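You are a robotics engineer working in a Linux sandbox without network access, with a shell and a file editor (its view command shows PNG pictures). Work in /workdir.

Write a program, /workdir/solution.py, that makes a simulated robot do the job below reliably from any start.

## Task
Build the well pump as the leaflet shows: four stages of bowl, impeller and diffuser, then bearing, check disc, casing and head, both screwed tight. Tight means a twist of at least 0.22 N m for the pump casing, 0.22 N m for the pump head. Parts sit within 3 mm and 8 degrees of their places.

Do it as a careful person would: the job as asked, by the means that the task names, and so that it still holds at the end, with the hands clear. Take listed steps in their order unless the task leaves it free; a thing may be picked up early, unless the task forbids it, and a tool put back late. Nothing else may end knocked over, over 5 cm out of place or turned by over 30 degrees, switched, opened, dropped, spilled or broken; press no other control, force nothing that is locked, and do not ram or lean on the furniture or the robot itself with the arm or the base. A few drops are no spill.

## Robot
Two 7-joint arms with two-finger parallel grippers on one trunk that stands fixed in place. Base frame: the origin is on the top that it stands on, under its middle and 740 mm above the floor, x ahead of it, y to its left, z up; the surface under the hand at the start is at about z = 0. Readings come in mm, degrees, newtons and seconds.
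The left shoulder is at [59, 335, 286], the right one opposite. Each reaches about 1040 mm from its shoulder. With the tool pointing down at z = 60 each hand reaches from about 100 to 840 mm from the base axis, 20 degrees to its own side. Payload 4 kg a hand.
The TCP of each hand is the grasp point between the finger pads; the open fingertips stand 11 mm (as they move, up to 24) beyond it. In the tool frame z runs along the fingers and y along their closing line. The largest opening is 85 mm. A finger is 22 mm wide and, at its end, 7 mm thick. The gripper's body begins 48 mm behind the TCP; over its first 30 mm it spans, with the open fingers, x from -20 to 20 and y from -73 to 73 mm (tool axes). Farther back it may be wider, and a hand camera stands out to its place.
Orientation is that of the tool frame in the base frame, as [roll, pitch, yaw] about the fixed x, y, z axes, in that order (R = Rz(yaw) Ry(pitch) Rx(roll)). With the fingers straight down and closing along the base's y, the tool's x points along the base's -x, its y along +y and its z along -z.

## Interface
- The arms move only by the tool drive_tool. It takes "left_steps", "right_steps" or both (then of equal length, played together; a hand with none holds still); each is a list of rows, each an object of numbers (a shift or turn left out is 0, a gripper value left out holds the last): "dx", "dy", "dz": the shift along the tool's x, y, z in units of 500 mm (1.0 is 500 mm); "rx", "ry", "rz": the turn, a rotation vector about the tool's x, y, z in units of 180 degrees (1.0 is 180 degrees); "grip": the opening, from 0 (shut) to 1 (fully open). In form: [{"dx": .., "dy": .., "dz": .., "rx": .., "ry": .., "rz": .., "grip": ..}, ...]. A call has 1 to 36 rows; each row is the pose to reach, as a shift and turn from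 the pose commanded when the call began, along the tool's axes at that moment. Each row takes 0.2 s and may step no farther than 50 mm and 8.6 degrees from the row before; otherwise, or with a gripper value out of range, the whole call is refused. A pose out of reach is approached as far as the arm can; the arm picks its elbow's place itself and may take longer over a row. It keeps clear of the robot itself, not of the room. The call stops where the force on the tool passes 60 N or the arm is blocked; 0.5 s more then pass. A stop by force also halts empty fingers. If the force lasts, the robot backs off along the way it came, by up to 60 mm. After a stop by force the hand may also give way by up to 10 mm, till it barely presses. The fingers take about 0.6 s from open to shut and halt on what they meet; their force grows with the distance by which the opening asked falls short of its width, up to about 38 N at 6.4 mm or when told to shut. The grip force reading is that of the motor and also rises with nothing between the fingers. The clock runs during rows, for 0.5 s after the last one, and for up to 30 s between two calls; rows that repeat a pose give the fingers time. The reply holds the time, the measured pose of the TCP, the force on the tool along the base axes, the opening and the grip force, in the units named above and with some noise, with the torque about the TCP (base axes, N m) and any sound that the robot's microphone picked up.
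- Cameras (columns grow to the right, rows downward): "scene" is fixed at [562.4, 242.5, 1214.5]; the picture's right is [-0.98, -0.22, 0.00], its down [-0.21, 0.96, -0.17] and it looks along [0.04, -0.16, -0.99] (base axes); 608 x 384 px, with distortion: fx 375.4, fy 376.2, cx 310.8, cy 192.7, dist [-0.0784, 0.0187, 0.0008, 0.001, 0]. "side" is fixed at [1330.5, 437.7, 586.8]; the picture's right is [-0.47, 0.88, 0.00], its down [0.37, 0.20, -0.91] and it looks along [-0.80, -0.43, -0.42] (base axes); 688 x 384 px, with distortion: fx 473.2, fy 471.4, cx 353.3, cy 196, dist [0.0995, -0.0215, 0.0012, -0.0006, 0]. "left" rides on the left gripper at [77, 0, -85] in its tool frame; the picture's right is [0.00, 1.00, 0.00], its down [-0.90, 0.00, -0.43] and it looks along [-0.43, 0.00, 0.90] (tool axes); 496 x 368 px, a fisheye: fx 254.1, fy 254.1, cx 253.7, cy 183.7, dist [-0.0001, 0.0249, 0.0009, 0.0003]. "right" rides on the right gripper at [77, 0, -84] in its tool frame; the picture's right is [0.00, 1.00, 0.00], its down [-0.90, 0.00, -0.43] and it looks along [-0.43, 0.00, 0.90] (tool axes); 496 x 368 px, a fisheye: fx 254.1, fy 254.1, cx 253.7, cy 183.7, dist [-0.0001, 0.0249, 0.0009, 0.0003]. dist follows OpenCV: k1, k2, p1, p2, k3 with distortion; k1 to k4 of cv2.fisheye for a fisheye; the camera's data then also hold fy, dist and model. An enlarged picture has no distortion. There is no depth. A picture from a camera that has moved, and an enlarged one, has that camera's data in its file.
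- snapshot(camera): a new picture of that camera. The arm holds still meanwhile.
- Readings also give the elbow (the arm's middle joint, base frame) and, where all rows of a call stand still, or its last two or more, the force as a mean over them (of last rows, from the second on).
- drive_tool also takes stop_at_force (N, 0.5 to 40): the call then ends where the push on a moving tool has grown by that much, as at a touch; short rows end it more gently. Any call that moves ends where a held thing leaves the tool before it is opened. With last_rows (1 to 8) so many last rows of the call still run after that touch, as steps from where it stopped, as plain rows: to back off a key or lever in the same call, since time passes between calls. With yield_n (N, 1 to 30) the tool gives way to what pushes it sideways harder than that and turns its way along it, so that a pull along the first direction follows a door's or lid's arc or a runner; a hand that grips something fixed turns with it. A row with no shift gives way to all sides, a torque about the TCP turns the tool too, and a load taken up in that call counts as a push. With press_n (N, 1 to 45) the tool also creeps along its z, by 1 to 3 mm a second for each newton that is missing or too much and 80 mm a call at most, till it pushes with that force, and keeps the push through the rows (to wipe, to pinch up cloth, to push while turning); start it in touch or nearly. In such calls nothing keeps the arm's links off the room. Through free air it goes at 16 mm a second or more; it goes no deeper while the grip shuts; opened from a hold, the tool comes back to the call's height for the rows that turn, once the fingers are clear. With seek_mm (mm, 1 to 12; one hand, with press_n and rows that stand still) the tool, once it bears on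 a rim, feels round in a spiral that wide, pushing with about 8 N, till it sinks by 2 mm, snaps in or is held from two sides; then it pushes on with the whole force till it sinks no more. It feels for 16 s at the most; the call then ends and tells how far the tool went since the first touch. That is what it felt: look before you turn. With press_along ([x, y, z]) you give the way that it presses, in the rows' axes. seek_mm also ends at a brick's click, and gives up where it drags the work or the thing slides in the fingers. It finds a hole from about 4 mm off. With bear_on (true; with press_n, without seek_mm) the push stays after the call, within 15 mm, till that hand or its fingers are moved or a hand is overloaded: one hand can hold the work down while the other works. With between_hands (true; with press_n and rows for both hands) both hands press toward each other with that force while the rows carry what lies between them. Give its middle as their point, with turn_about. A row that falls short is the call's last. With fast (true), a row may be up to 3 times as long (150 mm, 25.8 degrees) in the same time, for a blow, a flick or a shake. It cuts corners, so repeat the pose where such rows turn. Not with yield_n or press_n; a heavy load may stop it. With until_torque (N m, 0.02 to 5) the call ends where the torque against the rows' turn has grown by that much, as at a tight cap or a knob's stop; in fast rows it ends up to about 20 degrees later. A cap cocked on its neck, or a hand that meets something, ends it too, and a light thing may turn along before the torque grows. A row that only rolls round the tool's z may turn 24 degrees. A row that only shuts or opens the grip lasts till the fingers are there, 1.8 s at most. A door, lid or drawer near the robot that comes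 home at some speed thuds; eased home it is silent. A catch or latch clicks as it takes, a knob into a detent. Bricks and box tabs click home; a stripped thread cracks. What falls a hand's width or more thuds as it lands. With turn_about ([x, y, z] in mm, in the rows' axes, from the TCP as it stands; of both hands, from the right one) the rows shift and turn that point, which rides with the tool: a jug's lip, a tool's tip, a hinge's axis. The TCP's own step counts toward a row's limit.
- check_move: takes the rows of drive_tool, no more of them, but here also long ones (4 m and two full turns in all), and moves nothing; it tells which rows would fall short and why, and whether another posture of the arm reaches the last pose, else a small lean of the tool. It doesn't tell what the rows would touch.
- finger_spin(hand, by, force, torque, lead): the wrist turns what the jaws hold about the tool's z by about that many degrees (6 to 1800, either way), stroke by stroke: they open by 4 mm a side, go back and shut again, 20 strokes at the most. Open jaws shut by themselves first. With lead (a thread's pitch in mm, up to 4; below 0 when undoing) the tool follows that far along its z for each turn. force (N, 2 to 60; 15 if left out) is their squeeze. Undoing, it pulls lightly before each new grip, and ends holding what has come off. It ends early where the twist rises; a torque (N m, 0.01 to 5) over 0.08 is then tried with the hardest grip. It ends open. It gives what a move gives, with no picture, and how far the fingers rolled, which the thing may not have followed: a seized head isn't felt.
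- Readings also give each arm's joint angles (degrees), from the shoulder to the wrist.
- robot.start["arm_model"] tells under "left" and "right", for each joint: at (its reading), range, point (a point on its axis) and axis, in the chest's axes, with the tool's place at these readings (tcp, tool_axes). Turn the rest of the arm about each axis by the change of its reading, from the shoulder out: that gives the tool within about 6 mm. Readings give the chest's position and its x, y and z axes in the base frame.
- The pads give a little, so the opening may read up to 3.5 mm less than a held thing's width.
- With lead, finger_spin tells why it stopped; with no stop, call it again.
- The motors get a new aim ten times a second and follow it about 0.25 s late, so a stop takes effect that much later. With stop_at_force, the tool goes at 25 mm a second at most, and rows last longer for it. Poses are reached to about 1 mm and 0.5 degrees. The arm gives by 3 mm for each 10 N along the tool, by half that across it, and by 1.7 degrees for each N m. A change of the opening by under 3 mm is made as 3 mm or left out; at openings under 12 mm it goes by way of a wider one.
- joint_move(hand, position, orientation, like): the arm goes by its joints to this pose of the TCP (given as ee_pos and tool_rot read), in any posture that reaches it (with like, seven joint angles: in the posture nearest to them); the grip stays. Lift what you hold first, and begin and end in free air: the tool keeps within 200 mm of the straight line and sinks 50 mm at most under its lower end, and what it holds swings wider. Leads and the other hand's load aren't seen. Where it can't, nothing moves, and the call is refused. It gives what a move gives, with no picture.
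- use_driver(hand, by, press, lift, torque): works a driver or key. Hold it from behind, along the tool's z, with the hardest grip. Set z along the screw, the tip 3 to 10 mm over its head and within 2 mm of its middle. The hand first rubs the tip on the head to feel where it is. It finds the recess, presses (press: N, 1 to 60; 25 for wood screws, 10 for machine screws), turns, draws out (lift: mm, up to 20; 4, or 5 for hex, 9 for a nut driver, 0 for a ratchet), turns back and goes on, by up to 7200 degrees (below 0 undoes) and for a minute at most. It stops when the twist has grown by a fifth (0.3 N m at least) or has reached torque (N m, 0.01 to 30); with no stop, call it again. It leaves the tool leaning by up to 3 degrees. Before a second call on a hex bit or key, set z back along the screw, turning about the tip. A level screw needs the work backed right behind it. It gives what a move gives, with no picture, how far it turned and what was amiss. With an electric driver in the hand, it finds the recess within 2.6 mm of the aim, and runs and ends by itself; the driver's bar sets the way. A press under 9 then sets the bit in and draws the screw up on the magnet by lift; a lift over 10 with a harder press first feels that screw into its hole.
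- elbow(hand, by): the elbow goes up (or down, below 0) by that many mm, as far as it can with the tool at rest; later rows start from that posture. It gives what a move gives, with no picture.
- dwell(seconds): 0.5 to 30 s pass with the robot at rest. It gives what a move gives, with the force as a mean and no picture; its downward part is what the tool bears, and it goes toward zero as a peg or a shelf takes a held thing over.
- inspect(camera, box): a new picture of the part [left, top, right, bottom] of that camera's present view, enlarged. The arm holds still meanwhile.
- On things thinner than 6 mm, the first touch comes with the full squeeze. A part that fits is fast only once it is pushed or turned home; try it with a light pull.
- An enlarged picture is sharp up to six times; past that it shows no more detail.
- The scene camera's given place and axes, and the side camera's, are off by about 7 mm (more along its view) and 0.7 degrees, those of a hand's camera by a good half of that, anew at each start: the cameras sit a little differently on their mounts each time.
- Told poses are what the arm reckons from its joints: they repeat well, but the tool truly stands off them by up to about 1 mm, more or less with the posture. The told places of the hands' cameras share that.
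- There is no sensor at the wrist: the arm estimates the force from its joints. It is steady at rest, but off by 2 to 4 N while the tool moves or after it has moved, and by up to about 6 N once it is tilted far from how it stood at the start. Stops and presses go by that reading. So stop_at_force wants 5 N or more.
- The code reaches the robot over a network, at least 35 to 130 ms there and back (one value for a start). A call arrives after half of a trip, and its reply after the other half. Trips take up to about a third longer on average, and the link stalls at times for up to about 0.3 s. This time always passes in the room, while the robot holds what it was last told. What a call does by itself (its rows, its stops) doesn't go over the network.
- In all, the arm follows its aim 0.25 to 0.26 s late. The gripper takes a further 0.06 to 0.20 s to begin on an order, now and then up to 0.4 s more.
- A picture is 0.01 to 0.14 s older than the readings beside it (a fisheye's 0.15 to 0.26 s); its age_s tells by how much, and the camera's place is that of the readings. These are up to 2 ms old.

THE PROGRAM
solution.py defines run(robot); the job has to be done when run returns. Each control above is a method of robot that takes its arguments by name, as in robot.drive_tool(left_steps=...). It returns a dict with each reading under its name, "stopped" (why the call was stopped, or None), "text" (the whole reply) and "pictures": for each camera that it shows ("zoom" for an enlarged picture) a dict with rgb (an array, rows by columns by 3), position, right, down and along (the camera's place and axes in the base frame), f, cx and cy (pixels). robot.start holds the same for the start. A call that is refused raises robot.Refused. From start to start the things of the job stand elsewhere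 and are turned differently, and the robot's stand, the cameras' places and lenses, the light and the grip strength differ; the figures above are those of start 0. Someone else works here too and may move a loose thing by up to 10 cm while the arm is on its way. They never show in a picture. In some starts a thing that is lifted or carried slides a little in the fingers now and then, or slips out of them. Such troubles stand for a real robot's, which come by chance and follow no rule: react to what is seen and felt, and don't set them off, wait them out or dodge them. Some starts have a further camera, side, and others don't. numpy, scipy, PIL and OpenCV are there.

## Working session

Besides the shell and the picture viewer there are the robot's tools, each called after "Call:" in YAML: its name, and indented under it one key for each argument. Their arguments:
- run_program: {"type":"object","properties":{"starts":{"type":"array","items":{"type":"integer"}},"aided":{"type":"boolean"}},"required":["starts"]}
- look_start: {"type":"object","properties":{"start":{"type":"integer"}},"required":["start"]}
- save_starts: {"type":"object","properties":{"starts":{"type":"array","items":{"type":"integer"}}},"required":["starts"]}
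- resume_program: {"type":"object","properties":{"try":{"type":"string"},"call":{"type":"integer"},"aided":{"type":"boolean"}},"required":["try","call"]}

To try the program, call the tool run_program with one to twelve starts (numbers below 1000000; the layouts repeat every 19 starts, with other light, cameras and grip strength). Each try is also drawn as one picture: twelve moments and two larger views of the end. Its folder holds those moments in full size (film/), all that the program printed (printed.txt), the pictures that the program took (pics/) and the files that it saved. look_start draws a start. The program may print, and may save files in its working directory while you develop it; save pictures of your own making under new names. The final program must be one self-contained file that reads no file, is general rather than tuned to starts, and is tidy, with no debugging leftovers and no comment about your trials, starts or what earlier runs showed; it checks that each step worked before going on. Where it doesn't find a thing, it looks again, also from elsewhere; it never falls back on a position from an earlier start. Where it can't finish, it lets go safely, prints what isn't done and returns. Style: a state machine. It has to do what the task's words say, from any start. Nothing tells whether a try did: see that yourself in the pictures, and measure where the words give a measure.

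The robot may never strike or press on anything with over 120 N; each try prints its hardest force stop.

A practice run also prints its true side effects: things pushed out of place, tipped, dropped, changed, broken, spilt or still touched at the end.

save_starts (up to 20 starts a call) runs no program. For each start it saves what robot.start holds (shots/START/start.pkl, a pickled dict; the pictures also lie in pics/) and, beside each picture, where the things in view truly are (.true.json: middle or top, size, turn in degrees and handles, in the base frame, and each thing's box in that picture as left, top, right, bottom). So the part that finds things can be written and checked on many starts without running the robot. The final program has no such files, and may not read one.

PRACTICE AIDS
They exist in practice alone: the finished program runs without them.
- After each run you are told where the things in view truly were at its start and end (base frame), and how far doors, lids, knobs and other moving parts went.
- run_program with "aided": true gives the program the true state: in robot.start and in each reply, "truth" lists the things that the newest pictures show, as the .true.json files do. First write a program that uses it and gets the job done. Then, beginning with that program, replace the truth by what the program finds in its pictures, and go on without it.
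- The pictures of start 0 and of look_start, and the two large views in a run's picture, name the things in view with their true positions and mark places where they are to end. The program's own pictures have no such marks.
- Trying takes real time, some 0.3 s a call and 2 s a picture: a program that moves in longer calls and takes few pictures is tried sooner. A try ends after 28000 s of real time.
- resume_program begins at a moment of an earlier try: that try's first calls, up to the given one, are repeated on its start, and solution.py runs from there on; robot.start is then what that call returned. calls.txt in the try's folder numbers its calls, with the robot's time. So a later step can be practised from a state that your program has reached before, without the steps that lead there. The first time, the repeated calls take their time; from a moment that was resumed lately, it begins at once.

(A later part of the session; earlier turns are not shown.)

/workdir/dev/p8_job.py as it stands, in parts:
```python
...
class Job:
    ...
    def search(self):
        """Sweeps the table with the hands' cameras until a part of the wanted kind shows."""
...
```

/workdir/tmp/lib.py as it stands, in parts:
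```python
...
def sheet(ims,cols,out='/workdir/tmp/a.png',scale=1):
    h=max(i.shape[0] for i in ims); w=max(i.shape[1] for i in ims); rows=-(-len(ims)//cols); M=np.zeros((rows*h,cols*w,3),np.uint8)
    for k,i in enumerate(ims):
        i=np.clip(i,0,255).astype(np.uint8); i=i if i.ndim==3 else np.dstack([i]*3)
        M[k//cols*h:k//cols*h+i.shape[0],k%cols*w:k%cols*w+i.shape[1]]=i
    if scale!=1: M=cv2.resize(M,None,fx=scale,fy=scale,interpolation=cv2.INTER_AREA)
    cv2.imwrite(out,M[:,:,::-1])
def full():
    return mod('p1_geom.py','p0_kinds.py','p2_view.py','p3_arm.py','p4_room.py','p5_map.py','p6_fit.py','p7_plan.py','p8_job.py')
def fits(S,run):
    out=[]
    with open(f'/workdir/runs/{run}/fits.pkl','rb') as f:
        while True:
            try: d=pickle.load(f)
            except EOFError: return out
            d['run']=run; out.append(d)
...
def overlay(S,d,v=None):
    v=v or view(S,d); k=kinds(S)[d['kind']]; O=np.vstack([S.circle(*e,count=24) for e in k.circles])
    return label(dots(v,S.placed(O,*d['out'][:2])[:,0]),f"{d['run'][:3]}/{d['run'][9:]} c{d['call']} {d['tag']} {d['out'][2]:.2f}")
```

Call:
run_program:
  starts: [4,5,6,7,8,9,17,18]
  aided: true

```text
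start 4: the program ran to its end; ended at 933 s after 480 calls; force stops 2, the hardest at 74 N; side effects: none; picture: runs/020_start4/film.png
truly, at the start (base frame, mm): pump bowl middle [396.0, -143.0, 7.0], turned 175.0 degrees; pump impeller middle [316.0, -161.0, 12.0], turned 120.0 degrees; pump diffuser middle [329.0, 139.0, 7.0], turned 68.0 degrees; pump bowl middle [422.0, -31.0, 7.0], turned 141.0 degrees; pump impeller middle [558.0, -180.0, 12.0], turned 20.0 degrees; pump diffuser middle [441.0, 268.0, 7.0], turned -53.0 degrees; pump bowl middle [247.0, 119.0, 7.0], turned 72.0 degrees; pump impeller middle [164.0, 58.0, 12.0], turned -73.0 degrees; pump diffuser middle [189.0, 239.0, 7.0], turned -62.0 degrees; pump bowl middle [221.0, 427.0, 7.0], turned 112.0 degrees; pump impeller middle [368.0, 51.0, 12.0], turned 56.0 degrees; pump diffuser middle [460.0, 68.0, 7.0], turned -128.0 degrees; top bearing middle [138.0, -238.0, 9.0], turned 145.0 degrees; check disc middle [287.0, -272.0, 13.0], turned -126.0 degrees; pump casing middle [174.0, -72.0, 28.0], turned -128.0 degrees; pump head middle [307.0, -413.0, 20.0], turned 159.0 degrees
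truly, at the end (base frame, mm): pump bowl middle [295.0, -15.0, 120.0], turned 156.0 degrees; pump impeller middle [295.0, -15.0, 103.0], turned 89.0 degrees; pump diffuser middle [295.0, -15.0, 81.0], turned 101.0 degrees; pump bowl middle [295.0, -15.0, 70.0], turned -166.0 degrees; pump impeller middle [295.0, -15.0, 78.0], turned 150.0 degrees; pump diffuser middle [295.0, -15.0, 131.0], turned -137.0 degrees; pump bowl middle [295.0, -15.0, 95.0], turned 84.0 degrees; pump impeller middle [295.0, -15.0, 153.0], turned -150.0 degrees; pump diffuser middle [295.0, -15.0, 156.0], turned -67.0 degrees; pump bowl middle [295.0, -15.0, 144.0], turned 56.0 degrees; pump impeller middle [295.0, -15.0, 128.0], turned 149.0 degrees; pump diffuser middle [295.0, -15.0, 106.0], turned -115.0 degrees; top bearing middle [295.0, -15.0, 171.0], turned 145.0 degrees; check disc middle [294.0, -15.0, 187.0], turned -153.0 degrees; pump casing middle [295.0, -15.0, 123.0], turned 45.0 degrees; pump head middle [295.0, -15.0, 203.0], turned -42.0 degrees
impeller, insert: stopped in row 4 (left hand): the force on the tool passed its limit at 74 N (the readings are from after the stop); the commanded pose is now the measured one
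casing, choose: there is no room to take it
The pump is built and screwed tight.

start 5: the program ran to its end; ended at 862 s after 446 calls; force stops 0; side effects: none; picture: runs/020_start5/film.png
truly, at the start (base frame, mm): pump bowl middle [369.0, 58.0, 7.0], turned -134.0 degrees; pump impeller middle [576.0, -439.0, 12.0], turned 66.0 degrees; pump diffuser middle [112.0, -42.0, 7.0], turned 145.0 degrees; pump bowl middle [482.0, 230.0, 7.0], turned -66.0 degrees; pump impeller middle [379.0, -176.0, 12.0], turned 38.0 degrees; pump diffuser middle [237.0, -42.0, 7.0], turned 57.0 degrees; pump bowl middle [409.0, 402.0, 7.0], turned 103.0 degrees; pump impeller middle [302.0, -327.0, 12.0], turned -67.0 degrees; pump diffuser middle [233.0, 168.0, 7.0], turned -157.0 degrees; pump bowl middle [347.0, 289.0, 7.0], turned -156.0 degrees; pump impeller middle [251.0, -140.0, 12.0], turned 15.0 degrees; pump diffuser middle [484.0, 65.0, 7.0], turned 88.0 degrees; top bearing middle [642.0, -302.0, 9.0], turned -16.0 degrees; check disc middle [482.0, -86.0, 13.0], turned -34.0 degrees; pump casing middle [565.0, -193.0, 28.0], turned -159.0 degrees; pump head middle [176.0, -329.0, 20.0], turned -150.0 degrees
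truly, at the end (base frame, mm): pump bowl middle [345.0, -65.0, 70.0], turned 178.0 degrees; pump impeller middle [345.0, -65.0, 78.0], turned -150.0 degrees; pump diffuser middle [345.0, -65.0, 131.0], turned -96.0 degrees; pump bowl middle [345.0, -65.0, 95.0], turned -36.0 degrees; pump impeller middle [345.0, -65.0, 103.0], turned 30.0 degrees; pump diffuser middle [345.0, -65.0, 156.0], turned 122.0 degrees; pump bowl middle [345.0, -65.0, 120.0], turned 93.0 degrees; pump impeller middle [345.0, -65.0, 153.0], turned -91.0 degrees; pump diffuser middle [345.0, -65.0, 106.0], turned -144.0 degrees; pump bowl middle [345.0, -65.0, 144.0], turned -126.0 degrees; pump impeller middle [345.0, -65.0, 128.0], turned 30.0 degrees; pump diffuser middle [345.0, -65.0, 81.0], turned 129.0 degrees; top bearing middle [345.0, -65.0, 171.0], turned 64.0 degrees; check disc middle [346.0, -64.0, 187.0], turned -22.0 degrees; pump casing middle [345.0, -65.0, 123.0], turned -65.0 degrees; pump head middle [345.0, -65.0, 203.0], turned -10.0 degrees
The pump is built and screwed tight.

start 6: the program ran to its end; ended at 919 s after 448 calls; force stops 0; side effects: none; picture: runs/020_start6/film.png
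truly, at the start (base frame, mm): pump bowl middle [315.0, -71.0, 7.0], turned 93.0 degrees; pump impeller middle [470.0, -103.0, 12.0], turned 153.0 degrees; pump diffuser middle [409.0, 263.0, 7.0], turned -37.0 degrees; pump bowl middle [226.0, 64.0, 7.0], turned 62.0 degrees; pump impeller middle [335.0, -302.0, 12.0], turned 20.0 degrees; pump diffuser middle [315.0, 161.0, 7.0], turned 94.0 degrees; pump bowl middle [60.0, 120.0, 7.0], turned -4.0 degrees; pump impeller middle [505.0, 50.0, 12.0], turned -97.0 degrees; pump diffuser middle [219.0, 387.0, 7.0], turned -2.0 degrees; pump bowl middle [482.0, 361.0, 7.0], turned -126.0 degrees; pump impeller middle [399.0, -96.0, 12.0], turned 70.0 degrees; pump diffuser middle [551.0, 180.0, 7.0], turned 31.0 degrees; top bearing middle [231.0, -192.0, 9.0], turned -152.0 degrees; check disc middle [137.0, -222.0, 13.0], turned 143.0 degrees; pump casing middle [557.0, -162.0, 28.0], turned -128.0 degrees; pump head middle [489.0, -308.0, 20.0], turned 157.0 degrees
truly, at the end (base frame, mm): pump bowl middle [345.0, 35.0, 120.0], turned 40.0 degrees; pump impeller middle [345.0, 35.0, 78.0], turned 150.0 degrees; pump diffuser middle [345.0, 35.0, 106.0], turned -48.0 degrees; pump impeller middle [345.0, 35.0, 153.0], turned -30.0 degrees; pump diffuser middle [345.0, 35.0, 81.0], turned 85.0 degrees; pump bowl middle [345.0, 35.0, 95.0], turned -118.0 degrees; pump impeller middle [345.0, 35.0, 103.0], turned -90.0 degrees; pump diffuser middle [345.0, 35.0, 156.0], turned -168.0 degrees; pump bowl middle [346.0, 35.0, 144.0], turned -133.0 degrees; pump impeller middle [345.0, 35.0, 128.0], turned 150.0 degrees; pump diffuser middle [345.0, 35.0, 131.0], turned 40.0 degrees; top bearing middle [345.0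, 35.0, 171.0], turned -79.0 degrees; check disc middle [346.0, 35.0, 187.0], turned -160.0 degrees; pump casing middle [345.0, 35.0, 123.0], turned -30.0 degrees; pump head middle [345.0, 35.0, 203.0], turned -123.0 degrees
The pump is built and screwed tight.

start 7: the program ran to its end; ended at 1438 s after 971 calls; force stops 0; side effects: none; picture: runs/020_start7/film.png
truly, at the start (base frame, mm): pump bowl middle [449.0, -79.0, 7.0], turned -78.0 degrees; pump impeller middle [225.0, -121.0, 12.0], turned 109.0 degrees; pump diffuser middle [474.0, 170.0, 7.0], turned 123.0 degrees; pump bowl middle [452.0, -2.0, 7.0], turned 75.0 degrees; pump impeller middle [193.0, -32.0, 12.0], turned -173.0 degrees; pump diffuser middle [354.0, 339.0, 7.0], turned 22.0 degrees; pump bowl middle [490.0, 273.0, 7.0], turned -18.0 degrees; pump impeller middle [560.0, -307.0, 12.0], turned 72.0 degrees; pump diffuser middle [201.0, 347.0, 7.0], turned 147.0 degrees; pump bowl middle [250.0, 188.0, 7.0], turned 39.0 degrees; pump impeller middle [214.0, -442.0, 12.0], turned 43.0 degrees; pump diffuser middle [92.0, 123.0, 7.0], turned -1.0 degrees; top bearing middle [315.0, -177.0, 9.0], turned -99.0 degrees; check disc middle [370.0, -113.0, 13.0], turned 10.0 degrees; pump casing middle [472.0, -165.0, 28.0], turned 10.0 degrees; pump head middle [456.0, -272.0, 20.0], turned -135.0 degrees
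truly, at the end (base frame, mm): pump bowl middle [295.0, -15.0, 120.0], turned -108.0 degrees; pump impeller middle [295.0, -15.0, 103.0], turned 150.0 degrees; pump diffuser middle [295.0, -15.0, 106.0], turned 123.0 degrees; pump bowl middle [295.0, -15.0, 70.0], turned 47.0 degrees; pump impeller middle [295.0, -15.0, 128.0], turned -90.0 degrees; pump diffuser middle [295.0, -15.0, 131.0], turned 19.0 degrees; pump bowl middle [296.0, -15.0, 144.0], turned -15.0 degrees; pump impeller middle [295.0, -15.0, 78.0], turned -150.0 degrees; pump bowl middle [295.0, -15.0, 95.0], turned 62.0 degrees; pump impeller middle [295.0, -15.0, 153.0], turned -90.0 degrees; pump diffuser middle [296.0, -15.0, 81.0], turned -23.0 degrees; top bearing middle [296.0, -15.0, 171.0], turned -115.0 degrees; check disc middle [296.0, -15.0, 187.0], turned -25.0 degrees; pump casing middle [295.0, -15.0, 129.0], turned 65.0 degrees; pump head middle [456.0, -272.0, 20.0], turned -135.0 degrees
casing, tighten: the hand cannot get over the pump
casing, search: no such part is to be seen
casing, grasp: the fingers shut to 0 mm
casing, grasp: the fingers shut to 0 mm
casing, grasp: the fingers shut to 0 mm
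casing, search: no such part is to be seen
Not done: casing, head

start 8: the program ran to its end; ended at 815 s after 433 calls; force stops 0; side effects: none; picture: runs/020_start8/film.png
truly, at the start (base frame, mm): pump bowl middle [223.0, 185.0, 7.0], turned 47.0 degrees; pump impeller middle [334.0, 139.0, 12.0], turned -147.0 degrees; pump diffuser middle [538.0, 206.0, 7.0], turned 24.0 degrees; pump bowl middle [187.0, 271.0, 7.0], turned -149.0 degrees; pump impeller middle [530.0, -241.0, 12.0], turned 160.0 degrees; pump diffuser middle [349.0, 216.0, 7.0], turned -109.0 degrees; pump bowl middle [401.0, 308.0, 7.0], turned 122.0 degrees; pump impeller middle [242.0, 89.0, 12.0], turned -49.0 degrees; pump diffuser middle [306.0, 436.0, 7.0], turned -10.0 degrees; pump bowl middle [430.0, 429.0, 7.0], turned 140.0 degrees; pump impeller middle [452.0, 89.0, 12.0], turned 27.0 degrees; pump diffuser middle [531.0, -17.0, 7.0], turned 91.0 degrees; top bearing middle [128.0, -203.0, 9.0], turned 118.0 degrees; check disc middle [463.0, -231.0, 13.0], turned 75.0 degrees; pump casing middle [642.0, -139.0, 28.0], turned -64.0 degrees; pump head middle [369.0, -127.0, 20.0], turned 67.0 degrees
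truly, at the end (base frame, mm): pump bowl middle [345.0, 35.0, 70.0], turned 26.0 degrees; pump impeller middle [345.0, 35.0, 153.0], turned 89.0 degrees; pump diffuser middle [346.0, 35.0, 131.0], turned -16.0 degrees; pump bowl middle [346.0, 35.0, 144.0], turned -151.0 degrees; pump impeller middle [345.0, 35.0, 78.0], turned -150.0 degrees; pump diffuser middle [346.0, 35.0, 106.0], turned -119.0 degrees; pump bowl middle [346.0, 35.0, 95.0], turned 97.0 degrees; pump impeller middle [345.0, 35.0, 103.0], turned -88.0 degrees; pump diffuser middle [346.0, 35.0, 156.0], turned 31.0 degrees; pump bowl middle [346.0, 35.0, 120.0], turned 53.0 degrees; pump impeller middle [345.0, 35.0, 128.0], turned 150.0 degrees; pump diffuser middle [345.0, 35.0, 81.0], turned 109.0 degrees; check disc middle [346.0, 35.0, 187.0], turned 85.0 degrees; pump casing middle [345.0, 35.0, 123.0], turned 172.0 degrees; pump head middle [345.0, 35.0, 203.0], turned 147.0 degrees
The pump is built and screwed tight.

start 9: the program ran to its end; ended at 865 s after 453 calls; force stops 0; side effects: none; picture: runs/020_start9/film.png
truly, at the start (base frame, mm): pump bowl middle [193.0, 320.0, 7.0], turned 72.0 degrees; pump impeller middle [240.0, -61.0, 12.0], turned -99.0 degrees; pump diffuser middle [247.0, 108.0, 7.0], turned -148.0 degrees; pump bowl middle [151.0, 111.0, 7.0], turned -3.0 degrees; pump impeller middle [231.0, 25.0, 12.0], turned 1.0 degrees; pump diffuser middle [368.0, 280.0, 7.0], turned -21.0 degrees; pump bowl middle [414.0, 174.0, 7.0], turned 20.0 degrees; pump impeller middle [561.0, -12.0, 12.0], turned 19.0 degrees; pump diffuser middle [435.0, -29.0, 7.0], turned 164.0 degrees; pump bowl middle [480.0, 78.0, 7.0], turned 33.0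 degrees; pump impeller middle [306.0, -101.0, 12.0], turned 166.0 degrees; pump diffuser middle [459.0, 277.0, 7.0], turned 169.0 degrees; top bearing middle [512.0, -387.0, 9.0], turned 43.0 degrees; check disc middle [209.0, -344.0, 13.0], turned -89.0 degrees; pump casing middle [643.0, -165.0, 28.0], turned 44.0 degrees; pump head middle [431.0, -123.0, 20.0], turned -158.0 degrees
truly, at the end (base frame, mm): pump bowl middle [345.0, 35.0, 144.0], turned 175.0 degrees; pump impeller middle [345.0, 35.0, 153.0], turned -31.0 degrees; pump diffuser middle [345.0, 35.0, 81.0], turned 152.0 degrees; pump bowl middle [345.0, 35.0, 70.0], turned -44.0 degrees; pump impeller middle [345.0, 35.0, 103.0], turned -30.0 degrees; pump diffuser middle [345.0, 35.0, 131.0], turned 0.0 degrees; pump bowl middle [345.0, 35.0, 95.0], turned 32.0 degrees; pump impeller middle [345.0, 35.0, 78.0], turned 30.0 degrees; pump diffuser middle [345.0, 35.0, 156.0], turned -168.0 degrees; pump bowl middle [345.0, 35.0, 120.0], turned 42.0 degrees; pump impeller middle [345.0, 35.0, 128.0], turned 150.0 degrees; pump diffuser middle [345.0, 36.0, 106.0], turned 163.0 degrees; top bearing middle [345.0, 35.0, 171.0], turned 103.0 degrees; check disc middle [346.0, 35.0, 187.0], turned 119.0 degrees; pump casing middle [345.0, 35.0, 123.0], turned 4.0 degrees; pump head middle [345.0, 35.0, 203.0], turned -104.0 degrees
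casing, grasp: the fingers met something on their way down
The pump is built and screwed tight.

start 17: the program ran to its end; ended at 968 s after 513 calls; force stops 0; side effects: none; picture: runs/020_start17/film.png
truly, at the start (base frame, mm): pump bowl middle [602.0, 66.0, 7.0], turned -23.0 degrees; pump impeller middle [131.0, -68.0, 12.0], turned 30.0 degrees; pump diffuser middle [657.0, -9.0, 7.0], turned -91.0 degrees; pump bowl middle [415.0, -130.0, 7.0], turned -162.0 degrees; pump impeller middle [56.0, 87.0, 12.0], turned -179.0 degrees; pump diffuser middle [796.0, 13.0, 7.0], turned 52.0 degrees; pump bowl middle [684.0, 204.0, 7.0], turned 52.0 degrees; pump impeller middle [289.0, -79.0, 12.0], turned 178.0 degrees; pump diffuser middle [637.0, -113.0, 7.0], turned -1.0 degrees; pump bowl middle [890.0, -107.0, 7.0], turned -49.0 degrees; pump impeller middle [329.0, -250.0, 12.0], turned 60.0 degrees; pump diffuser middle [790.0, -187.0, 7.0], turned 168.0 degrees; top bearing middle [458.0, 121.0, 9.0], turned 168.0 degrees; check disc middle [381.0, 136.0, 13.0], turned -154.0 degrees; pump casing middle [182.0, -191.0, 28.0], turned 85.0 degrees; pump head middle [192.0, 145.0, 20.0], turned -117.0 degrees
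truly, at the end (base frame, mm): pump bowl middle [485.0, 5.0, 95.0], turned -34.0 degrees; pump impeller middle [485.0, 5.0, 103.0], turned 120.0 degrees; pump diffuser middle [485.0, 5.0, 81.0], turned -97.0 degrees; pump bowl middle [485.0, 5.0, 70.0], turned -147.0 degrees; pump impeller middle [485.0, 5.0, 153.0], turned 0.0 degrees; pump diffuser middle [485.0, 5.0, 131.0], turned 40.0 degrees; pump bowl middle [485.0, 5.0, 120.0], turned 25.0 degrees; pump impeller middle [485.0, 5.0, 78.0], turned 180.0 degrees; pump diffuser middle [485.0, 5.0, 106.0], turned -2.0 degrees; pump bowl middle [485.0, 5.0, 144.0], turned -25.0 degrees; pump impeller middle [485.0, 5.0, 128.0], turned 60.0 degrees; pump diffuser middle [485.0, 5.0, 156.0], turned 167.0 degrees; top bearing middle [485.0, 5.0, 171.0], turned 176.0 degrees; check disc middle [485.0, 6.0, 187.0], turned -114.0 degrees; pump casing middle [485.0, 5.0, 123.0], turned 108.0 degrees; pump head middle [485.0, 5.0, 203.0], turned 7.0 degrees
casing, choose: there is no room to take it
casing, grasp: stopped in row 4 (left hand): the held thing left the tool; the commanded pose is now the measured one
The pump is built and screwed tight.

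start 18: the program ran to its end; ended at 993 s after 567 calls; force stops 0; side effects: none; picture: runs/020_start18/film.png
truly, at the start (base frame, mm): pump bowl middle [146.0, 71.0, 7.0], turned 78.0 degrees; pump impeller middle [461.0, -189.0, 12.0], turned -71.0 degrees; pump diffuser middle [211.0, -42.0, 7.0], turned 136.0 degrees; pump bowl middle [532.0, 90.0, 7.0], turned 66.0 degrees; pump impeller middle [196.0, -476.0, 12.0], turned 62.0 degrees; pump diffuser middle [424.0, 119.0, 7.0], turned -163.0 degrees; pump bowl middle [126.0, 215.0, 7.0], turned 117.0 degrees; pump impeller middle [326.0, -235.0, 12.0], turned 7.0 degrees; pump diffuser middle [506.0, -2.0, 7.0], turned 7.0 degrees; pump bowl middle [375.0, 391.0, 7.0], turned 152.0 degrees; pump impeller middle [167.0, -154.0, 12.0], turned -9.0 degrees; pump diffuser middle [501.0, 243.0, 7.0], turned -108.0 degrees; top bearing middle [467.0, -324.0, 9.0], turned -82.0 degrees; check disc middle [518.0, -256.0, 13.0], turned -170.0 degrees; pump casing middle [223.0, -349.0, 28.0], turned 120.0 degrees; pump head middle [442.0, -460.0, 20.0], turned -72.0 degrees
truly, at the end (base frame, mm): pump bowl middle [345.0, -64.0, 144.0], turned -176.0 degrees; pump impeller middle [345.0, -65.0, 78.0], turned -31.0 degrees; pump diffuser middle [345.0, -64.0, 156.0], turned -151.0 degrees; pump bowl middle [345.0, -65.0, 95.0], turned 91.0 degrees; pump impeller middle [345.0, -65.0, 153.0], turned 90.0 degrees; pump diffuser middle [345.0, -64.0, 131.0], turned -157.0 degrees; pump bowl middle [345.0, -65.0, 70.0], turned 99.0 degrees; pump impeller middle [345.0, -65.0, 128.0], turned 31.0 degrees; pump diffuser middle [345.0, -65.0, 81.0], turned 54.0 degrees; pump bowl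 middle [345.0, -65.0, 120.0], turned 161.0 degrees; pump impeller middle [345.0, -65.0, 103.0], turned 34.0 degrees; pump diffuser middle [345.0, -65.0, 106.0], turned -109.0 degrees; top bearing middle [345.0, -65.0, 171.0], turned -78.0 degrees; check disc middle [345.0, -64.0, 187.0], turned -172.0 degrees; pump casing middle [345.0, -65.0, 123.0], turned -85.0 degrees; pump head middle [345.0, -65.0, 203.0], turned -41.0 degrees
bowl, carry: stopped in row 6 (right hand): the held thing left the tool; the commanded pose is now the measured one
impeller, grasp: the fingers shut to 0 mm
casing, put_down: stopped in row 20 (right hand): the held thing left the tool; the commanded pose is now the measured one
head, insert: it sticks 6 mm over its seat
The pump is built and screwed tight.
```

```bash
cd /workdir; echo S18; ./lg 020_start18 150 | grep -B7 -A9 'left the tool.*!!\|!!.*left the tool' | grep -v " text \|pick" | head -48; ./lg 020_start18 150 | grep -B9 -A0 '!!.*sticks'; echo S17;  ./lg 020_start17 150 | grep -B5 -A9 '!!.*left the tool' | grep -v " text "
```

```text
S18
[95 155s] choose 3 bowl r [343.7 -69.7 280.3] az 83 lean 30 gap 72.4
[95 155s] approach 3 bowl r [343.7 -69.7 280.3] az 83 lean 30 gap 72.4
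[101 161s] fit approach bowl [531.2 90.4 0. ] d [-0.9 -0.4 0. ] t [-0. 0. 0.] share 0.99 [([532.0, 90.0, 7.0], 66.0, 0)]
[101 161s] grasp 3 bowl r [527.4 89.6 119.6] az 42 lean 30 gap 72.4
[108 171s] carry 3 bowl r [527.5 87.3 254.1] az 42 lean 30 gap 50.0
[109 173s] !! Trouble('stopped in row 6 (right hand): the held thing left the tool; the commanded pose is now the measured one') [368.2 -47.3 253.5] 0
[109 173s] recover 3 bowl r [368.2 -47.3 253.5] az 78 lean 30 gap 0.0
[111 176s] survey 3 bowl r [368.5 -47.4 253.3] az 78 lean 30 gap 72.4
[122 181s] parts [('impe', 325, -235), ('chec', 512, -257), ('bear', 464, -324), ('head', 439, -457), ('casi', 223, -350), ('diff', 210, -39), ('diff'
[122 181s] choose 3 bowl r [ 294.8 -328.4 358.5] az 0 lean 25 gap 72.4
[122 181s] approach 3 bowl r [ 294.8 -328.4 358.5] az 0 lean 25 gap 72.4
[128 191s] fit approach bowl [459.4 -13.1 0. ] d [-0.8 -0.9 0. ] t [ 0. -0. 0.] share 1.00 [([460.0, -14.0, 7.0], 56.0, 0)]
[128 191s] grasp 3 bowl r [458.5 -12. 120.3] az 54 lean 30 gap 72.4
[135 202s] carry 3 bowl r [455.8 -16.5 253.4] az 54 lean 30 gap 50.0
--
[426 614s] approach 14 casing l [294.4 328.8 358.2] az 0 lean 25 gap 34.6
[432 628s] fit lying [ 212.2 -349.3 0. ] 114.0 -> [ 223.1 -348.7 0. ] 120.2 share 0.99 [([223.0, -349.0, 28.0], 120.0, 90)]
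[432 628s] grasp 14 casing r [ 235.1 -380.9 213.6] az 114 lean 20 gap 77.8
[439 638s] carry 14 casing r [ 223.9 -351.2 294.3] az 120 lean 30 gap 55.4
[439 638s] put_down 14 casing r [ 223.9 -351.2 294.3] az 120 lean 30 gap 55.4
[440 643s] !! Trouble('stopped in row 20 (right hand): the held thing left the tool; the commanded pose is now the measured one') [ 402.2 -305. 294. ]
[440 643s] recover 14 casing r [ 402.2 -305. 294. ] az -28 lean 30 gap 0.0
[442 646s] survey 14 casing r [ 402.3 -304.9 293.8] az -28 lean 30 gap 78.5
[453 650s] parts [('head', 438, -457), ('casi', 431, -314), ('casi', 17, 137), ('diff', 32, 68)]
[453 650s] choose 14 casing r [ 294.2 -328.3 358.7] az 0 lean 25 gap 78.5
[453 650s] approach 14 casing r [ 294.2 -328.3 358.7] az 0 lean 25 gap 78.5
[459 658s] fit lying [ 424.2 -313.4 0. ] 162.0 -> [ 420.7 -312.6 0. ] 161.4 share 0.99 [([422.0, -313.0, 28.0], 72.0, 90)]
[459 658s] grasp 14 casing r [ 390.8 -303.2 214.3] az -24 lean 20 gap 78.5
[466 670s] carry 14 casing r [ 423.6 -313.3 298.6] az -19 lean -30 gap 55.1
[505 824s] feel -10.8 12 False F [-0.1 0.4 -0.8] part [ -1. 0. 194.7]
[506 826s] feel -15.7 10 True F [ 0.2 -0.4 -2. ] part [ 0.4 0.4 191.7]
[509 828s] feel -1.6 12 False F [ 0.1 -0.2 -1.3] part [ 0.7 0.2 193.9]
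[510 831s] feel -14.9 10 True F [0.1 0.2 0.3] part [ 1.1 -0.2 191.6]
[515 835s] feel -1.0 12 False F [ 1.6 -1.2 -1.2] part [ -0.6 0.8 196. ]
[516 836s] feel -17.0 10 True F [ 1.1 0.1 -2.2] part [ 0.2 0.1 193.1]
[521 840s] feel -1.6 12 False F [ 1.8 -1.5 -2.4] part [ -0.1 0.5 194.7]
[522 842s] feel -15.7 10 True F [-0.6 -1.7 -0.7] part [ 0.2 0.2 193.5]
[527 847s] feel -1.6 12 True F [-1. -0.1 -2.9] part [ 0.3 0.1 195.3]
[527 847s] !! Trouble('it sticks 6 mm over its seat') [338.4 -56.2 227.3] 54.7 [ 48.1 10.2 -6.8 134.4 -7.6 -10.3 8.2]
S17
[424 656s] pick left [484.3 244.4 0. ] az 79 lean 60 cpu 0.1
[424 656s] approach 14 casing l [483.6 241.4 300.1] az -101 lean -30 gap 78.8
[430 665s] fit lying [461.9 248.7 0. ] 78.0 -> [470.3 246.9 0. ] 78.8 share 0.97 [([471.0, 248.0, 28.0], 169.0, 90)]
[430 665s] grasp 14 casing l [476.2 205.9 215.2] az 79 lean 20 gap 78.8
[437 676s] !! Trouble('stopped in row 4 (left hand): the held thing left the tool; the commanded pose is now the measured one') [470.5 249.6 198.3] 0.
[437 676s] recover 14 casing l [470.5 249.6 198.3] az 79 lean -30 gap 0.0
[439 680s] survey 14 casing l [470.6 249.4 198.1] az 79 lean -30 gap 78.5
[450 685s] parts [('casi', 467, 237), ('head', 190, 144)]
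[450 685s] choose 14 casing r [ 294.5 -328.2 359. ] az 0 lean 25 gap 37.6
[450 685s] pick left [467.4 237.1 0. ] az 84 lean 60 cpu 0.0
[450 685s] approach 14 casing r [ 294.5 -328.2 359. ] az 0 lean 25 gap 37.6
[456 696s] fit lying [450.9 247. 0. ] 78.0 -> [459. 244.1 0. ] 79.7 share 0.94 [([460.0, 245.0, 28.0], 170.0, 90)]
[456 696s] grasp 14 casing l [462.8 198.5 214.6] az 84 lean 20 gap 78.5
[461 706s] carry 14 casing l [459.4 247. 299.3] az 80 lean -30 gap 55.2
```

```bash
cd /workdir && echo S4; ./lg 020_start4 190 | grep -B9 -A4 '!!.*limit'; ./lg 020_start4 190 | grep -B9 -A6 '!!.*no room' | grep -v "parts"; echo S9;  ./lg 020_start9 190 | grep -B6 '!!'; echo S7; ./lg 020_start7 190 | grep -m1 -B2 '!!'; ./lg 020_start17 190 | grep -B3 -A6 '!!.*no room' | grep -v "parts"
```

```text
S4
[215 326s] feel -16.8 25 False F [-1.3 1.9 10.8] part [ -0.3 0.1 166.6]
[216 328s] feel -47.6 40 True F [ 2.4 -3.3 -9.2] part [ -0.6 -1.4 157. ]
[217 330s] feel -53.0 12 True F [ 0. -1. -0.8] part [ -0.6 -1.4 157. ]
[222 335s] feel 1.8 25 False F [-3.4 -3. -5.7] part [ -0.3 -0. 168.1]
[223 336s] feel -49.1 40 True F [ 1.1 -0.6 -0.9] part [ 4.1 0.1 170.6]
[224 338s] feel -66.6 12 True F [ 1.3 -2.8 -0.6] part [ 4. 1.3 170.7]
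[228 342s] text drive_tool ['stopped in row 1 (left hand): the force on the tool passed its limit at 70 N (the readings are from after the stop); the commanded pose is now the measured one']
[229 343s] feel -7.7 25 False F [-2.8 5.8 22.6] part [ 4.1 -0. 171. ]
[230 345s] text drive_tool ['stopped in row 4 (left hand): the force on the tool passed its limit at 74 N (the readings are from after the stop); the commanded pose is now the measured one']
[230 345s] !! Trouble('stopped in row 4 (left hand): the force on the tool passed its limit at 74 N (the readings are from after the stop); the commanded pose is now the measured one') [298.
[230 345s] recover 7 impeller l [298.6 -8.8 206.9] az -82 lean 31 gap 15.6
[232 348s] put_down 7 impeller l [297.2 -8.6 264.2] az -82 lean 31 gap 15.6
[234 355s] feel -54.0 10 False F [-0.1 -0.6 1.7] part [209.9 120.6 8.3]
[235 358s] feel -12.0 7 False F [ 0.3 -1.1 2.2] part [210.3 120.2 -3.3]
[391 602s] carry 13 check disc r [ 290.7 -277.1 263.4] az 120 lean 30 gap 12.0
[393 605s] fit gauge check disc [295.5 -15.4 228.6] d [ 0.5 -1. 0.9] t [-0. 0. 0.] share 0.72 [([295.0, -15.0, 241.0], -153.0, 0)]
[393 605s] insert 13 check disc r [294.8 -21.9 262.5] az 93 lean 30 gap 12.0
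[395 607s] feel -4.0 12 False F [0.1 0. 2.1] part [ 0.1 -0.4 181.1]
[396 610s] feel -16.1 10 True F [ 0.6 -0.1 1.7] part [ -0.1 -0.1 175.1]
[396 610s] check 13 check disc r [294.5 -22.1 209. ] az 93 lean 30 gap 12.0
[398 611s] fit measure check disc [295.2 -15.7 175.4] d [-0.2 0.2 0.4] t [-0. 0. 0.] share 0.69 [([295.0, -15.0, 187.0], -153.0, 0)]
[399 612s] choose 14 casing r [294.2 -22.1 286.5] az 93 lean 30 gap 34.4
[401 620s] choose 14 casing r [ 295.1 -328.5 358.9] az -0 lean 25 gap 34.4
[401 620s] !! Trouble('there is no room to take it') [ 295.1 -328.5 358.9] 34.4 [ 0.5 -29.9 0.4 122. 0.1 63. -0.2]
[401 620s] recover 14 casing r [ 295.1 -328.5 358.9] az -0 lean 25 gap 34.4
[403 624s] survey 14 casing r [ 295.1 -328.4 358.9] az -0 lean 25 gap 84.8
[412 624s] choose 14 casing r [ 295.1 -328.4 358.9] az -0 lean 25 gap 84.8
[412 624s] pick right [205. -12.2 0. ] az 48 lean 105 cpu 7.4
[412 624s] approach 14 casing r [ 295.1 -328.4 358.9] az -0 lean 25 gap 84.8
S9
[363 555s] choose 14 casing r [ 578.1 -158.3 217.7] az 42 lean 20 gap 78.0
[363 555s] pick right [ 644.2 -165.1 0. ] az 44 lean 90 cpu 0.1
[363 555s] approach 14 casing r [ 578.1 -158.3 217.7] az 42 lean 20 gap 78.0
[369 561s] fit lying [ 635.4 -153.5 0. ] 48.0 -> [ 644. -165.3 0. ] 44.3 share 0.93 [([643.0, -165.0, 28.0], 44.0, 90)]
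[369 561s] grasp 14 casing r [ 610.9 -190.8 218.2] az 44 lean 20 gap 78.0
[371 566s] feel -50.0 10 True F [-1.2 2. 3.6] part None
[371 566s] !! Trouble('the fingers met something on their way down') [ 642.9 -163.7 61.5] 78.0 [11.9 54.1 -7.7 67.7 6.8 58.8 24. ]
S7
[385 579s] fit measure casing [296.3 -13.7 61.8] d [-1.4 -0.1 1.2] t [ 0. 0. -0.] share 0.73 [([295.0, -15.0, 129.0], 65.0, 0)]
[386 581s] tighten 14 casing l [298.1 -8.6 323.4] az -116 lean 90 gap 78.0
[386 581s] !! Trouble('the hand cannot get over the pump') [298.1 -8.6 323.4] 78.0 [-19. 46.9 -40.9 119. 115.1 -70.2 -30.1]
[363 552s] fit measure check disc [484.8 5. 174.7] d [0. 0.8 0.3] t [-0. 0. -0.] share 0.70 [([485.0, 6.0, 187.0], -115.0, 0)]
[364 554s] choose 14 casing l [481.1 8.2 288. ] az -38 lean 30 gap 33.6
[366 558s] choose 14 casing l [294.5 328.5 358.2] az -0 lean 25 gap 33.6
[366 558s] !! Trouble('there is no room to take it') [294.5 328.5 358.2] 33.6 [ 1. -30.1 0.5 122.1 0.5 62.9 -0.4]
[366 558s] recover 14 casing l [294.5 328.5 358.2] az -0 lean 25 gap 33.6
[368 562s] survey 14 casing l [294.8 328.4 358.2] az -0 lean 25 gap 84.8
[377 562s] choose 14 casing r [ 294.5 -328.2 359. ] az 0 lean 25 gap 37.6
[377 562s] pick left [ 199.3 -202.2 0. ] az -96 lean 105 cpu 0.7
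[377 562s] approach 14 casing r [ 294.5 -328.2 359. ] az 0 lean 25 gap 37.6
```

```bash
cd /workdir && for r in runs/020_start*; do n=$(basename $r); ./lg $n 200 | grep "fit gauge" | python3 -c "
import sys,re
for l in sys.stdin:
    m=re.search(r' d \[([^]]*)\].*share (\S+) \[\(\[.*\], (\S+), (\d+)\)',l)
    if not m: print('$n',l.strip()); continue
    d=[float(x) for x in m[1].split()]
    if max(abs(d[0]),abs(d[2]))>2.2 or 1<int(m[4])<178 or float(m[2])<.62: print('$n'[4:],l.strip()[:150])
"; done;  ./lg 020_start4 150 | grep -B24 -m1 'its limit' | head -16; ./lg 020_start18 150 | grep -B16 -A16 '!!.*sticks' | grep "fit\|feel" | sed -n '1,2p;12,30p'
```

```text
start17 [463 711s] fit gauge casing [485. 3.2 227.1] d [ 0.2 -1.1 -1.3] t [ 0. -0. -0.] share 0.61 [([485.0, 4.0, 295.0], 108.0, 1)]
start18 [246 363s] fit gauge bowl [342.3 -62.7 230.5] d [-3. -1.5 1.6] t [ 0. -0. 0.] share 0.79 [([345.0, -63.0, 238.0], 160.0, 3)]
start4 [139 222s] fit gauge impeller [296. -13.4 226. ] d [-0.4 0.4 -2.1] t [ 0. 0. -0.] share 0.59 [([296.0, -14.0, 240.0], 93.0, 0)]
start4 [276 416s] fit gauge diffuser [296.4 -12.8 225.5] d [-0.4 0.7 -2.4] t [-0. -0. 0.] share 0.77 [([295.0, -13.0, 236.0], -137.0, 0)]
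start4 [432 666s] fit gauge casing [299.2 -13. 228.8] d [-2.3 0.6 1.9] t [ 0. -0. 0.] share 0.70 [([298.0, -14.0, 296.0], 45.0, 0)]
start5 [227 348s] fit gauge diffuser [346.9 -65.9 227.3] d [ 2.4 0.6 -1.3] t [0. 0. 0.] share 0.81 [([347.0, -66.0, 235.0], -97.0, 0)]
start5 [295 448s] fit gauge diffuser [344.3 -66.9 226.3] d [-0.3 -0.2 -2.3] t [-0. -0. 0.] share 0.77 [([344.0, -66.0, 236.0], 121.0, 1)]
start6 [85 148s] fit gauge diffuser [344. 33.5 224.1] d [-0.4 -0.6 -4. ] t [-0. -0. -0.] share 0.80 [([343.0, 34.0, 234.0], 85.0, 1)]
start6 [222 350s] fit gauge diffuser [344.7 33.8 227.1] d [ 0.5 -0.8 0.1] t [-0. 0. -0.] share 0.79 [([344.0, 35.0, 234.0], 39.0, 3)]
start8 [234 351s] fit gauge diffuser [345.4 31.6 222.9] d [ 1.2 -0.4 -3.7] t [-0. -0. -0.] share 0.78 [([344.0, 33.0, 234.0], -17.0, 0)]
start8 [380 555s] fit gauge casing [343.9 31.9 228.2] d [-0.6 -1.1 -0.5] t [ 0. -0. 0.] share 0.53 [([346.0, 33.0, 296.0], 172.0, 0)]
start9 [278 428s] fit gauge impeller [348.1 35.2 225.1] d [ 1.3 0.5 -3.2] t [ 0. -0. 0.] share 0.66 [([348.0, 35.0, 240.0], -35.0, 0)]
start9 [399 600s] fit gauge casing [347.4 33.5 228.1] d [-0.2 -1.1 -2.4] t [ 0. 0. -0.] share 0.72 [([347.0, 33.0, 297.0], 2.0, 1)]
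[179 277s] fit approach bowl [ 396.7 -142.8 0. ] d [-0.2 0.1 0. ] t [ 0. -0. 0.] share 0.99 [([396.0, -143.0, 7.0], 175.0, 0)]
[179 277s] grasp 6 bowl l [ 389.4 -145.2 120. ] az -55 lean 30 gap 72.0
[186 287s] carry 6 bowl l [ 394.1 -139.5 253.9] az -55 lean 30 gap 49.6
[188 290s] fit gauge bowl [296.7 -12.9 227.1] d [-1.3 0.9 -1.2] t [-0. -0. 0.] share 0.90 [([296.0, -13.0, 234.0], 156.0, 0)]
[188 290s] insert 6 bowl l [295.1 -10.4 253.7] az -76 lean 30 gap 49.6
[193 297s] feel -61.0 12 False F [ 0.5 -1. 0.4] part [ -0.5 0.1 118.9]
[194 300s] feel -15.9 10 True F [ 0.6 -2.1 -0.1] part [ 0.3 -0.4 112.7]
[194 300s] check 6 bowl l [294.8 -12.3 139.3] az -76 lean 30 gap 49.6
[196 301s] fit measure bowl [296.5 -14.5 112.7] d [0.4 0.4 0.1] t [0. 0. 0.] share 0.90 [([296.0, -15.0, 120.0], 156.0, 0)]
[197 302s] choose 7 impeller l [294.2 -12. 279.3] az -76 lean 30 gap 72.4
[197 302s] pick left [371.1 47.6 0. ] az -117 lean 30 cpu 0.5
[197 302s] approach 7 impeller l [294.2 -12. 279.3] az -76 lean 30 gap 72.4
[200 306s] fit approach impeller [369.2 50.7 0. ] d [-0.1 1.7 0. ] t [ 0. -0. 0.] share 0.99 [([368.0, 51.0, 12.0], 56.0, 0)]
[200 306s] grasp 7 impeller l [373.9 52.6 120. ] az -117 lean 30 gap 38.4
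[207 316s] carry 7 impeller l [371.3 55.2 264.1] az -117 lean 30 gap 16.0
[209 318s] fit gauge impeller [295.9 -15.9 226.2] d [ 0.8 0.3 -1.2] t [ 0. -0. 0.] share 0.63 [([296.0, -17.0, 240.0], 83.0, 0)]
[492 807s] fit approach head [ 440.1 -459.9 0. ] d [-0.6 2.1 0. ] t [-0. -0. 0.] share 0.74 [([442.0, -460.0, 20.0], -72.0, 0)]
[500 820s] fit gauge head [342.4 -64.7 229.2] d [ 0.1 -1. 0.9] t [0. 0. 0.] share 0.86 [([345.0, -65.0, 248.0], -47.0, 1)]
[531 856s] feel -54.0 10 False F [ 0.2 -0.1 -1.8] part [137.5 80.9 6.4]
[532 858s] feel -12.0 7 True F [-0.7 -0.1 -0.4] part [137.8 80.8 4.6]
[540 866s] fit approach head [480.4 16.3 0. ] d [-0.4 0.3 0. ] t [0. 0. 0.] share 0.69 [([483.0, 16.0, 20.0], -24.0, 0)]
[546 876s] fit gauge head [342.1 -65.9 229.1] d [ 0.9 -1.3 1. ] t [ 0. -0. 0.] share 0.70 [([344.0, -66.0, 248.0], -42.0, 0)]
[551 881s] feel -10.9 12 False F [ 0.4 0.2 -3. ] part [ 0.5 0.6 194.9]
[552 884s] feel -15.9 10 True F [ 0.4 -0.5 -1.2] part [ -0. 0. 190.2]
[554 885s] fit measure head [343.1 -64.5 189.4] d [-0.1 0.2 -0.8] t [ 0. -0. 0.] share 0.76 [([345.0, -65.0, 209.0], -42.0, 0)]
```

```bash
cd /workdir && ./lg 020_start4 150 | grep -A4 '^\[209 ' | tail -3; ./lg 020_start18 330 | grep -m1 " cal " | cut -c1-200; for r in runs/020_start*; do n=$(basename $r); ./lg $n 200 | grep -A3 "insert .* impeller" | grep "feel" | sed 's/.*feel//' | awk -v n=$n '{gsub(/[][]/," "); printf "%s/%s Fz%s z%s | ", $2,substr($3,1,1),$7,$11} END {print ""}' | cut -c1-330; done; cat > tmp/v9.py <<'EOF'
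from lib import *
S=full(); G=lambda r,c:[d for d in fits(S,r) if d['call']==c][0]
sheet([overlay(S,G(r,c)) for r,c in(('020_start4',209),('020_start4',211),('020_start18',500),('020_start18',492),('020_start18',246),('020_start8',234),('020_start8',380),('020_start6',222))],4,scale=.7)
EOF
cd tmp; python3 v9.py
```

```text
[211 320s] insert 7 impeller l [295.5 -8.6 264.1] az -83 lean 30 gap 16.0
[215 326s] feel -16.8 25 False F [-1.3 1.9 10.8] part [ -0.3 0.1 166.6]
[216 328s] feel -47.6 40 True F [ 2.4 -3.3 -9.2] part [ -0.6 -1.4 157. ]
[19 46s] cal ([-1.62, -0.08, 3.3, 0.23, 0.01, -0.02], [343.03, -64.68, 0.0], np.float64(90.4)) ([-7.16, 1.29, 1.26, -0.09, -0.34, 0.13], [344.22, -64.48, 0.0], np.float64(89.85)) Leaflet(foot=array([6
25/F Fz7.3 z167.8 | 40/F Fz14. z73.5 | 12/T Fz-1.5 z62.9 | 25/F Fz7.8 z168.1 | 40/F Fz16.7 z99.1 | 12/T Fz0.6 z89.3 | 25/F Fz8.8 z167.4 | 40/F Fz18.2 z123.6 | 12/T Fz0.2 z112.4 | 25/F Fz9.3 z168.5 | 40/F Fz33.5 z159.7 | 12/T Fz1.6 z137.7 | 
25/F Fz8. z165.9 | 40/F Fz10.6 z69.9 | 12/T Fz2. z65.3 | 25/F Fz10.8 z168.2 | 40/T Fz-1.7 z158.7 | 12/T Fz1.9 z158.7 | 25/F Fz10.9 z166.6 | 40/F Fz24.9 z124.7 | 12/T Fz-0.2 z112.6 | 25/F Fz10.2 z166. | 40/F Fz18.4 z146.8 | 12/T Fz-1.8 z137.8 | 
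25/F Fz9.6 z166.6 | 40/F Fz18.7 z71.8 | 12/T Fz1.3 z63.2 | 25/F Fz8.4 z165.9 | 40/F Fz10.5 z95.5 | 12/T Fz1.2 z89.9 | 25/F Fz10.8 z166.6 | 40/T Fz-9.2 z157. | 12/T Fz-0.8 z157. | 25/F Fz10.8 z168.1 | 40/F Fz23. z123.8 | 12/T Fz0.3 z112.5 | 25/F Fz9.7 z166.5 | 40/F Fz19.3 z148.1 | 12/T Fz4. z136.4 | 
25/F Fz5.8 z166.7 | 40/F Fz11.9 z71.1 | 12/T Fz-1. z65.6 | 25/F Fz19. z170.3 | 40/F Fz15.2 z92.4 | 12/T Fz-1.9 z89. | 25/F Fz8.6 z166.9 | 40/F Fz17.2 z123.5 | 12/T Fz2.8 z115.3 | 25/F Fz5. z165.4 | 40/F Fz6.7 z144. | 12/T Fz-1.8 z139.8 | 
25/F Fz8.5 z166.7 | 40/F Fz14.9 z72.2 | 12/T Fz0.3 z65. | 25/F Fz8.1 z166.8 | 40/F Fz17. z98.2 | 12/T Fz0. z87.8 | 25/F Fz7.4 z166.3 | 40/F Fz13.6 z121.4 | 12/T Fz2.5 z114.9 | 25/F Fz9.4 z166.5 | 40/F Fz15.4 z147.3 | 12/T Fz0.3 z139.1 | 
25/F Fz7.6 z165.3 | 40/F Fz12.3 z71.2 | 12/T Fz1.8 z64.3 | 25/F Fz7.9 z166.8 | 40/F Fz14.9 z97.1 | 12/T Fz0.9 z88. | 25/F Fz2.9 z167.4 | 40/F Fz13.3 z120.7 | 12/T Fz-1.4 z111.7 | 25/F Fz8.6 z165.6 | 40/F Fz11.1 z144.4 | 12/T Fz-0.2 z139. | 
25/F Fz9.5 z167.9 | 40/F Fz17. z72.8 | 12/T Fz0.9 z64.7 | 25/F Fz10.1 z168.4 | 40/F Fz20.1 z97.2 | 12/T Fz2. z89. | 25/F Fz18.7 z169.8 | 40/F Fz24.8 z121.8 | 12/T Fz3.6 z112.9 | 25/F Fz7.5 z166.8 | 40/F Fz15.5 z148.3 | 12/T Fz1. z140. | 
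25/F Fz11.1 z166.7 | 40/F Fz17.9 z71.4 | 12/T Fz4.3 z65. | 25/F Fz10. z166.9 | 40/F Fz18. z96.7 | 12/T Fz3.1 z89.8 | 25/F Fz11.6 z168.5 | 40/F Fz22.8 z123.1 | 12/T Fz-0.2 z112.5 | 25/F Fz8. z165.7 | 40/F Fz13.3 z145.8 | 12/T Fz2.1 z139.1 | Traceback (most recent call last):
  File "/workdir/./lg", line 10, in <module>
    print(re.sub(r' +',' ',l)[:w])
    ~~~~~^^^^^^^^^^^^^^^^^^^^^^^^^
BrokenPipeError: [Errno 32] Broken pipe
```

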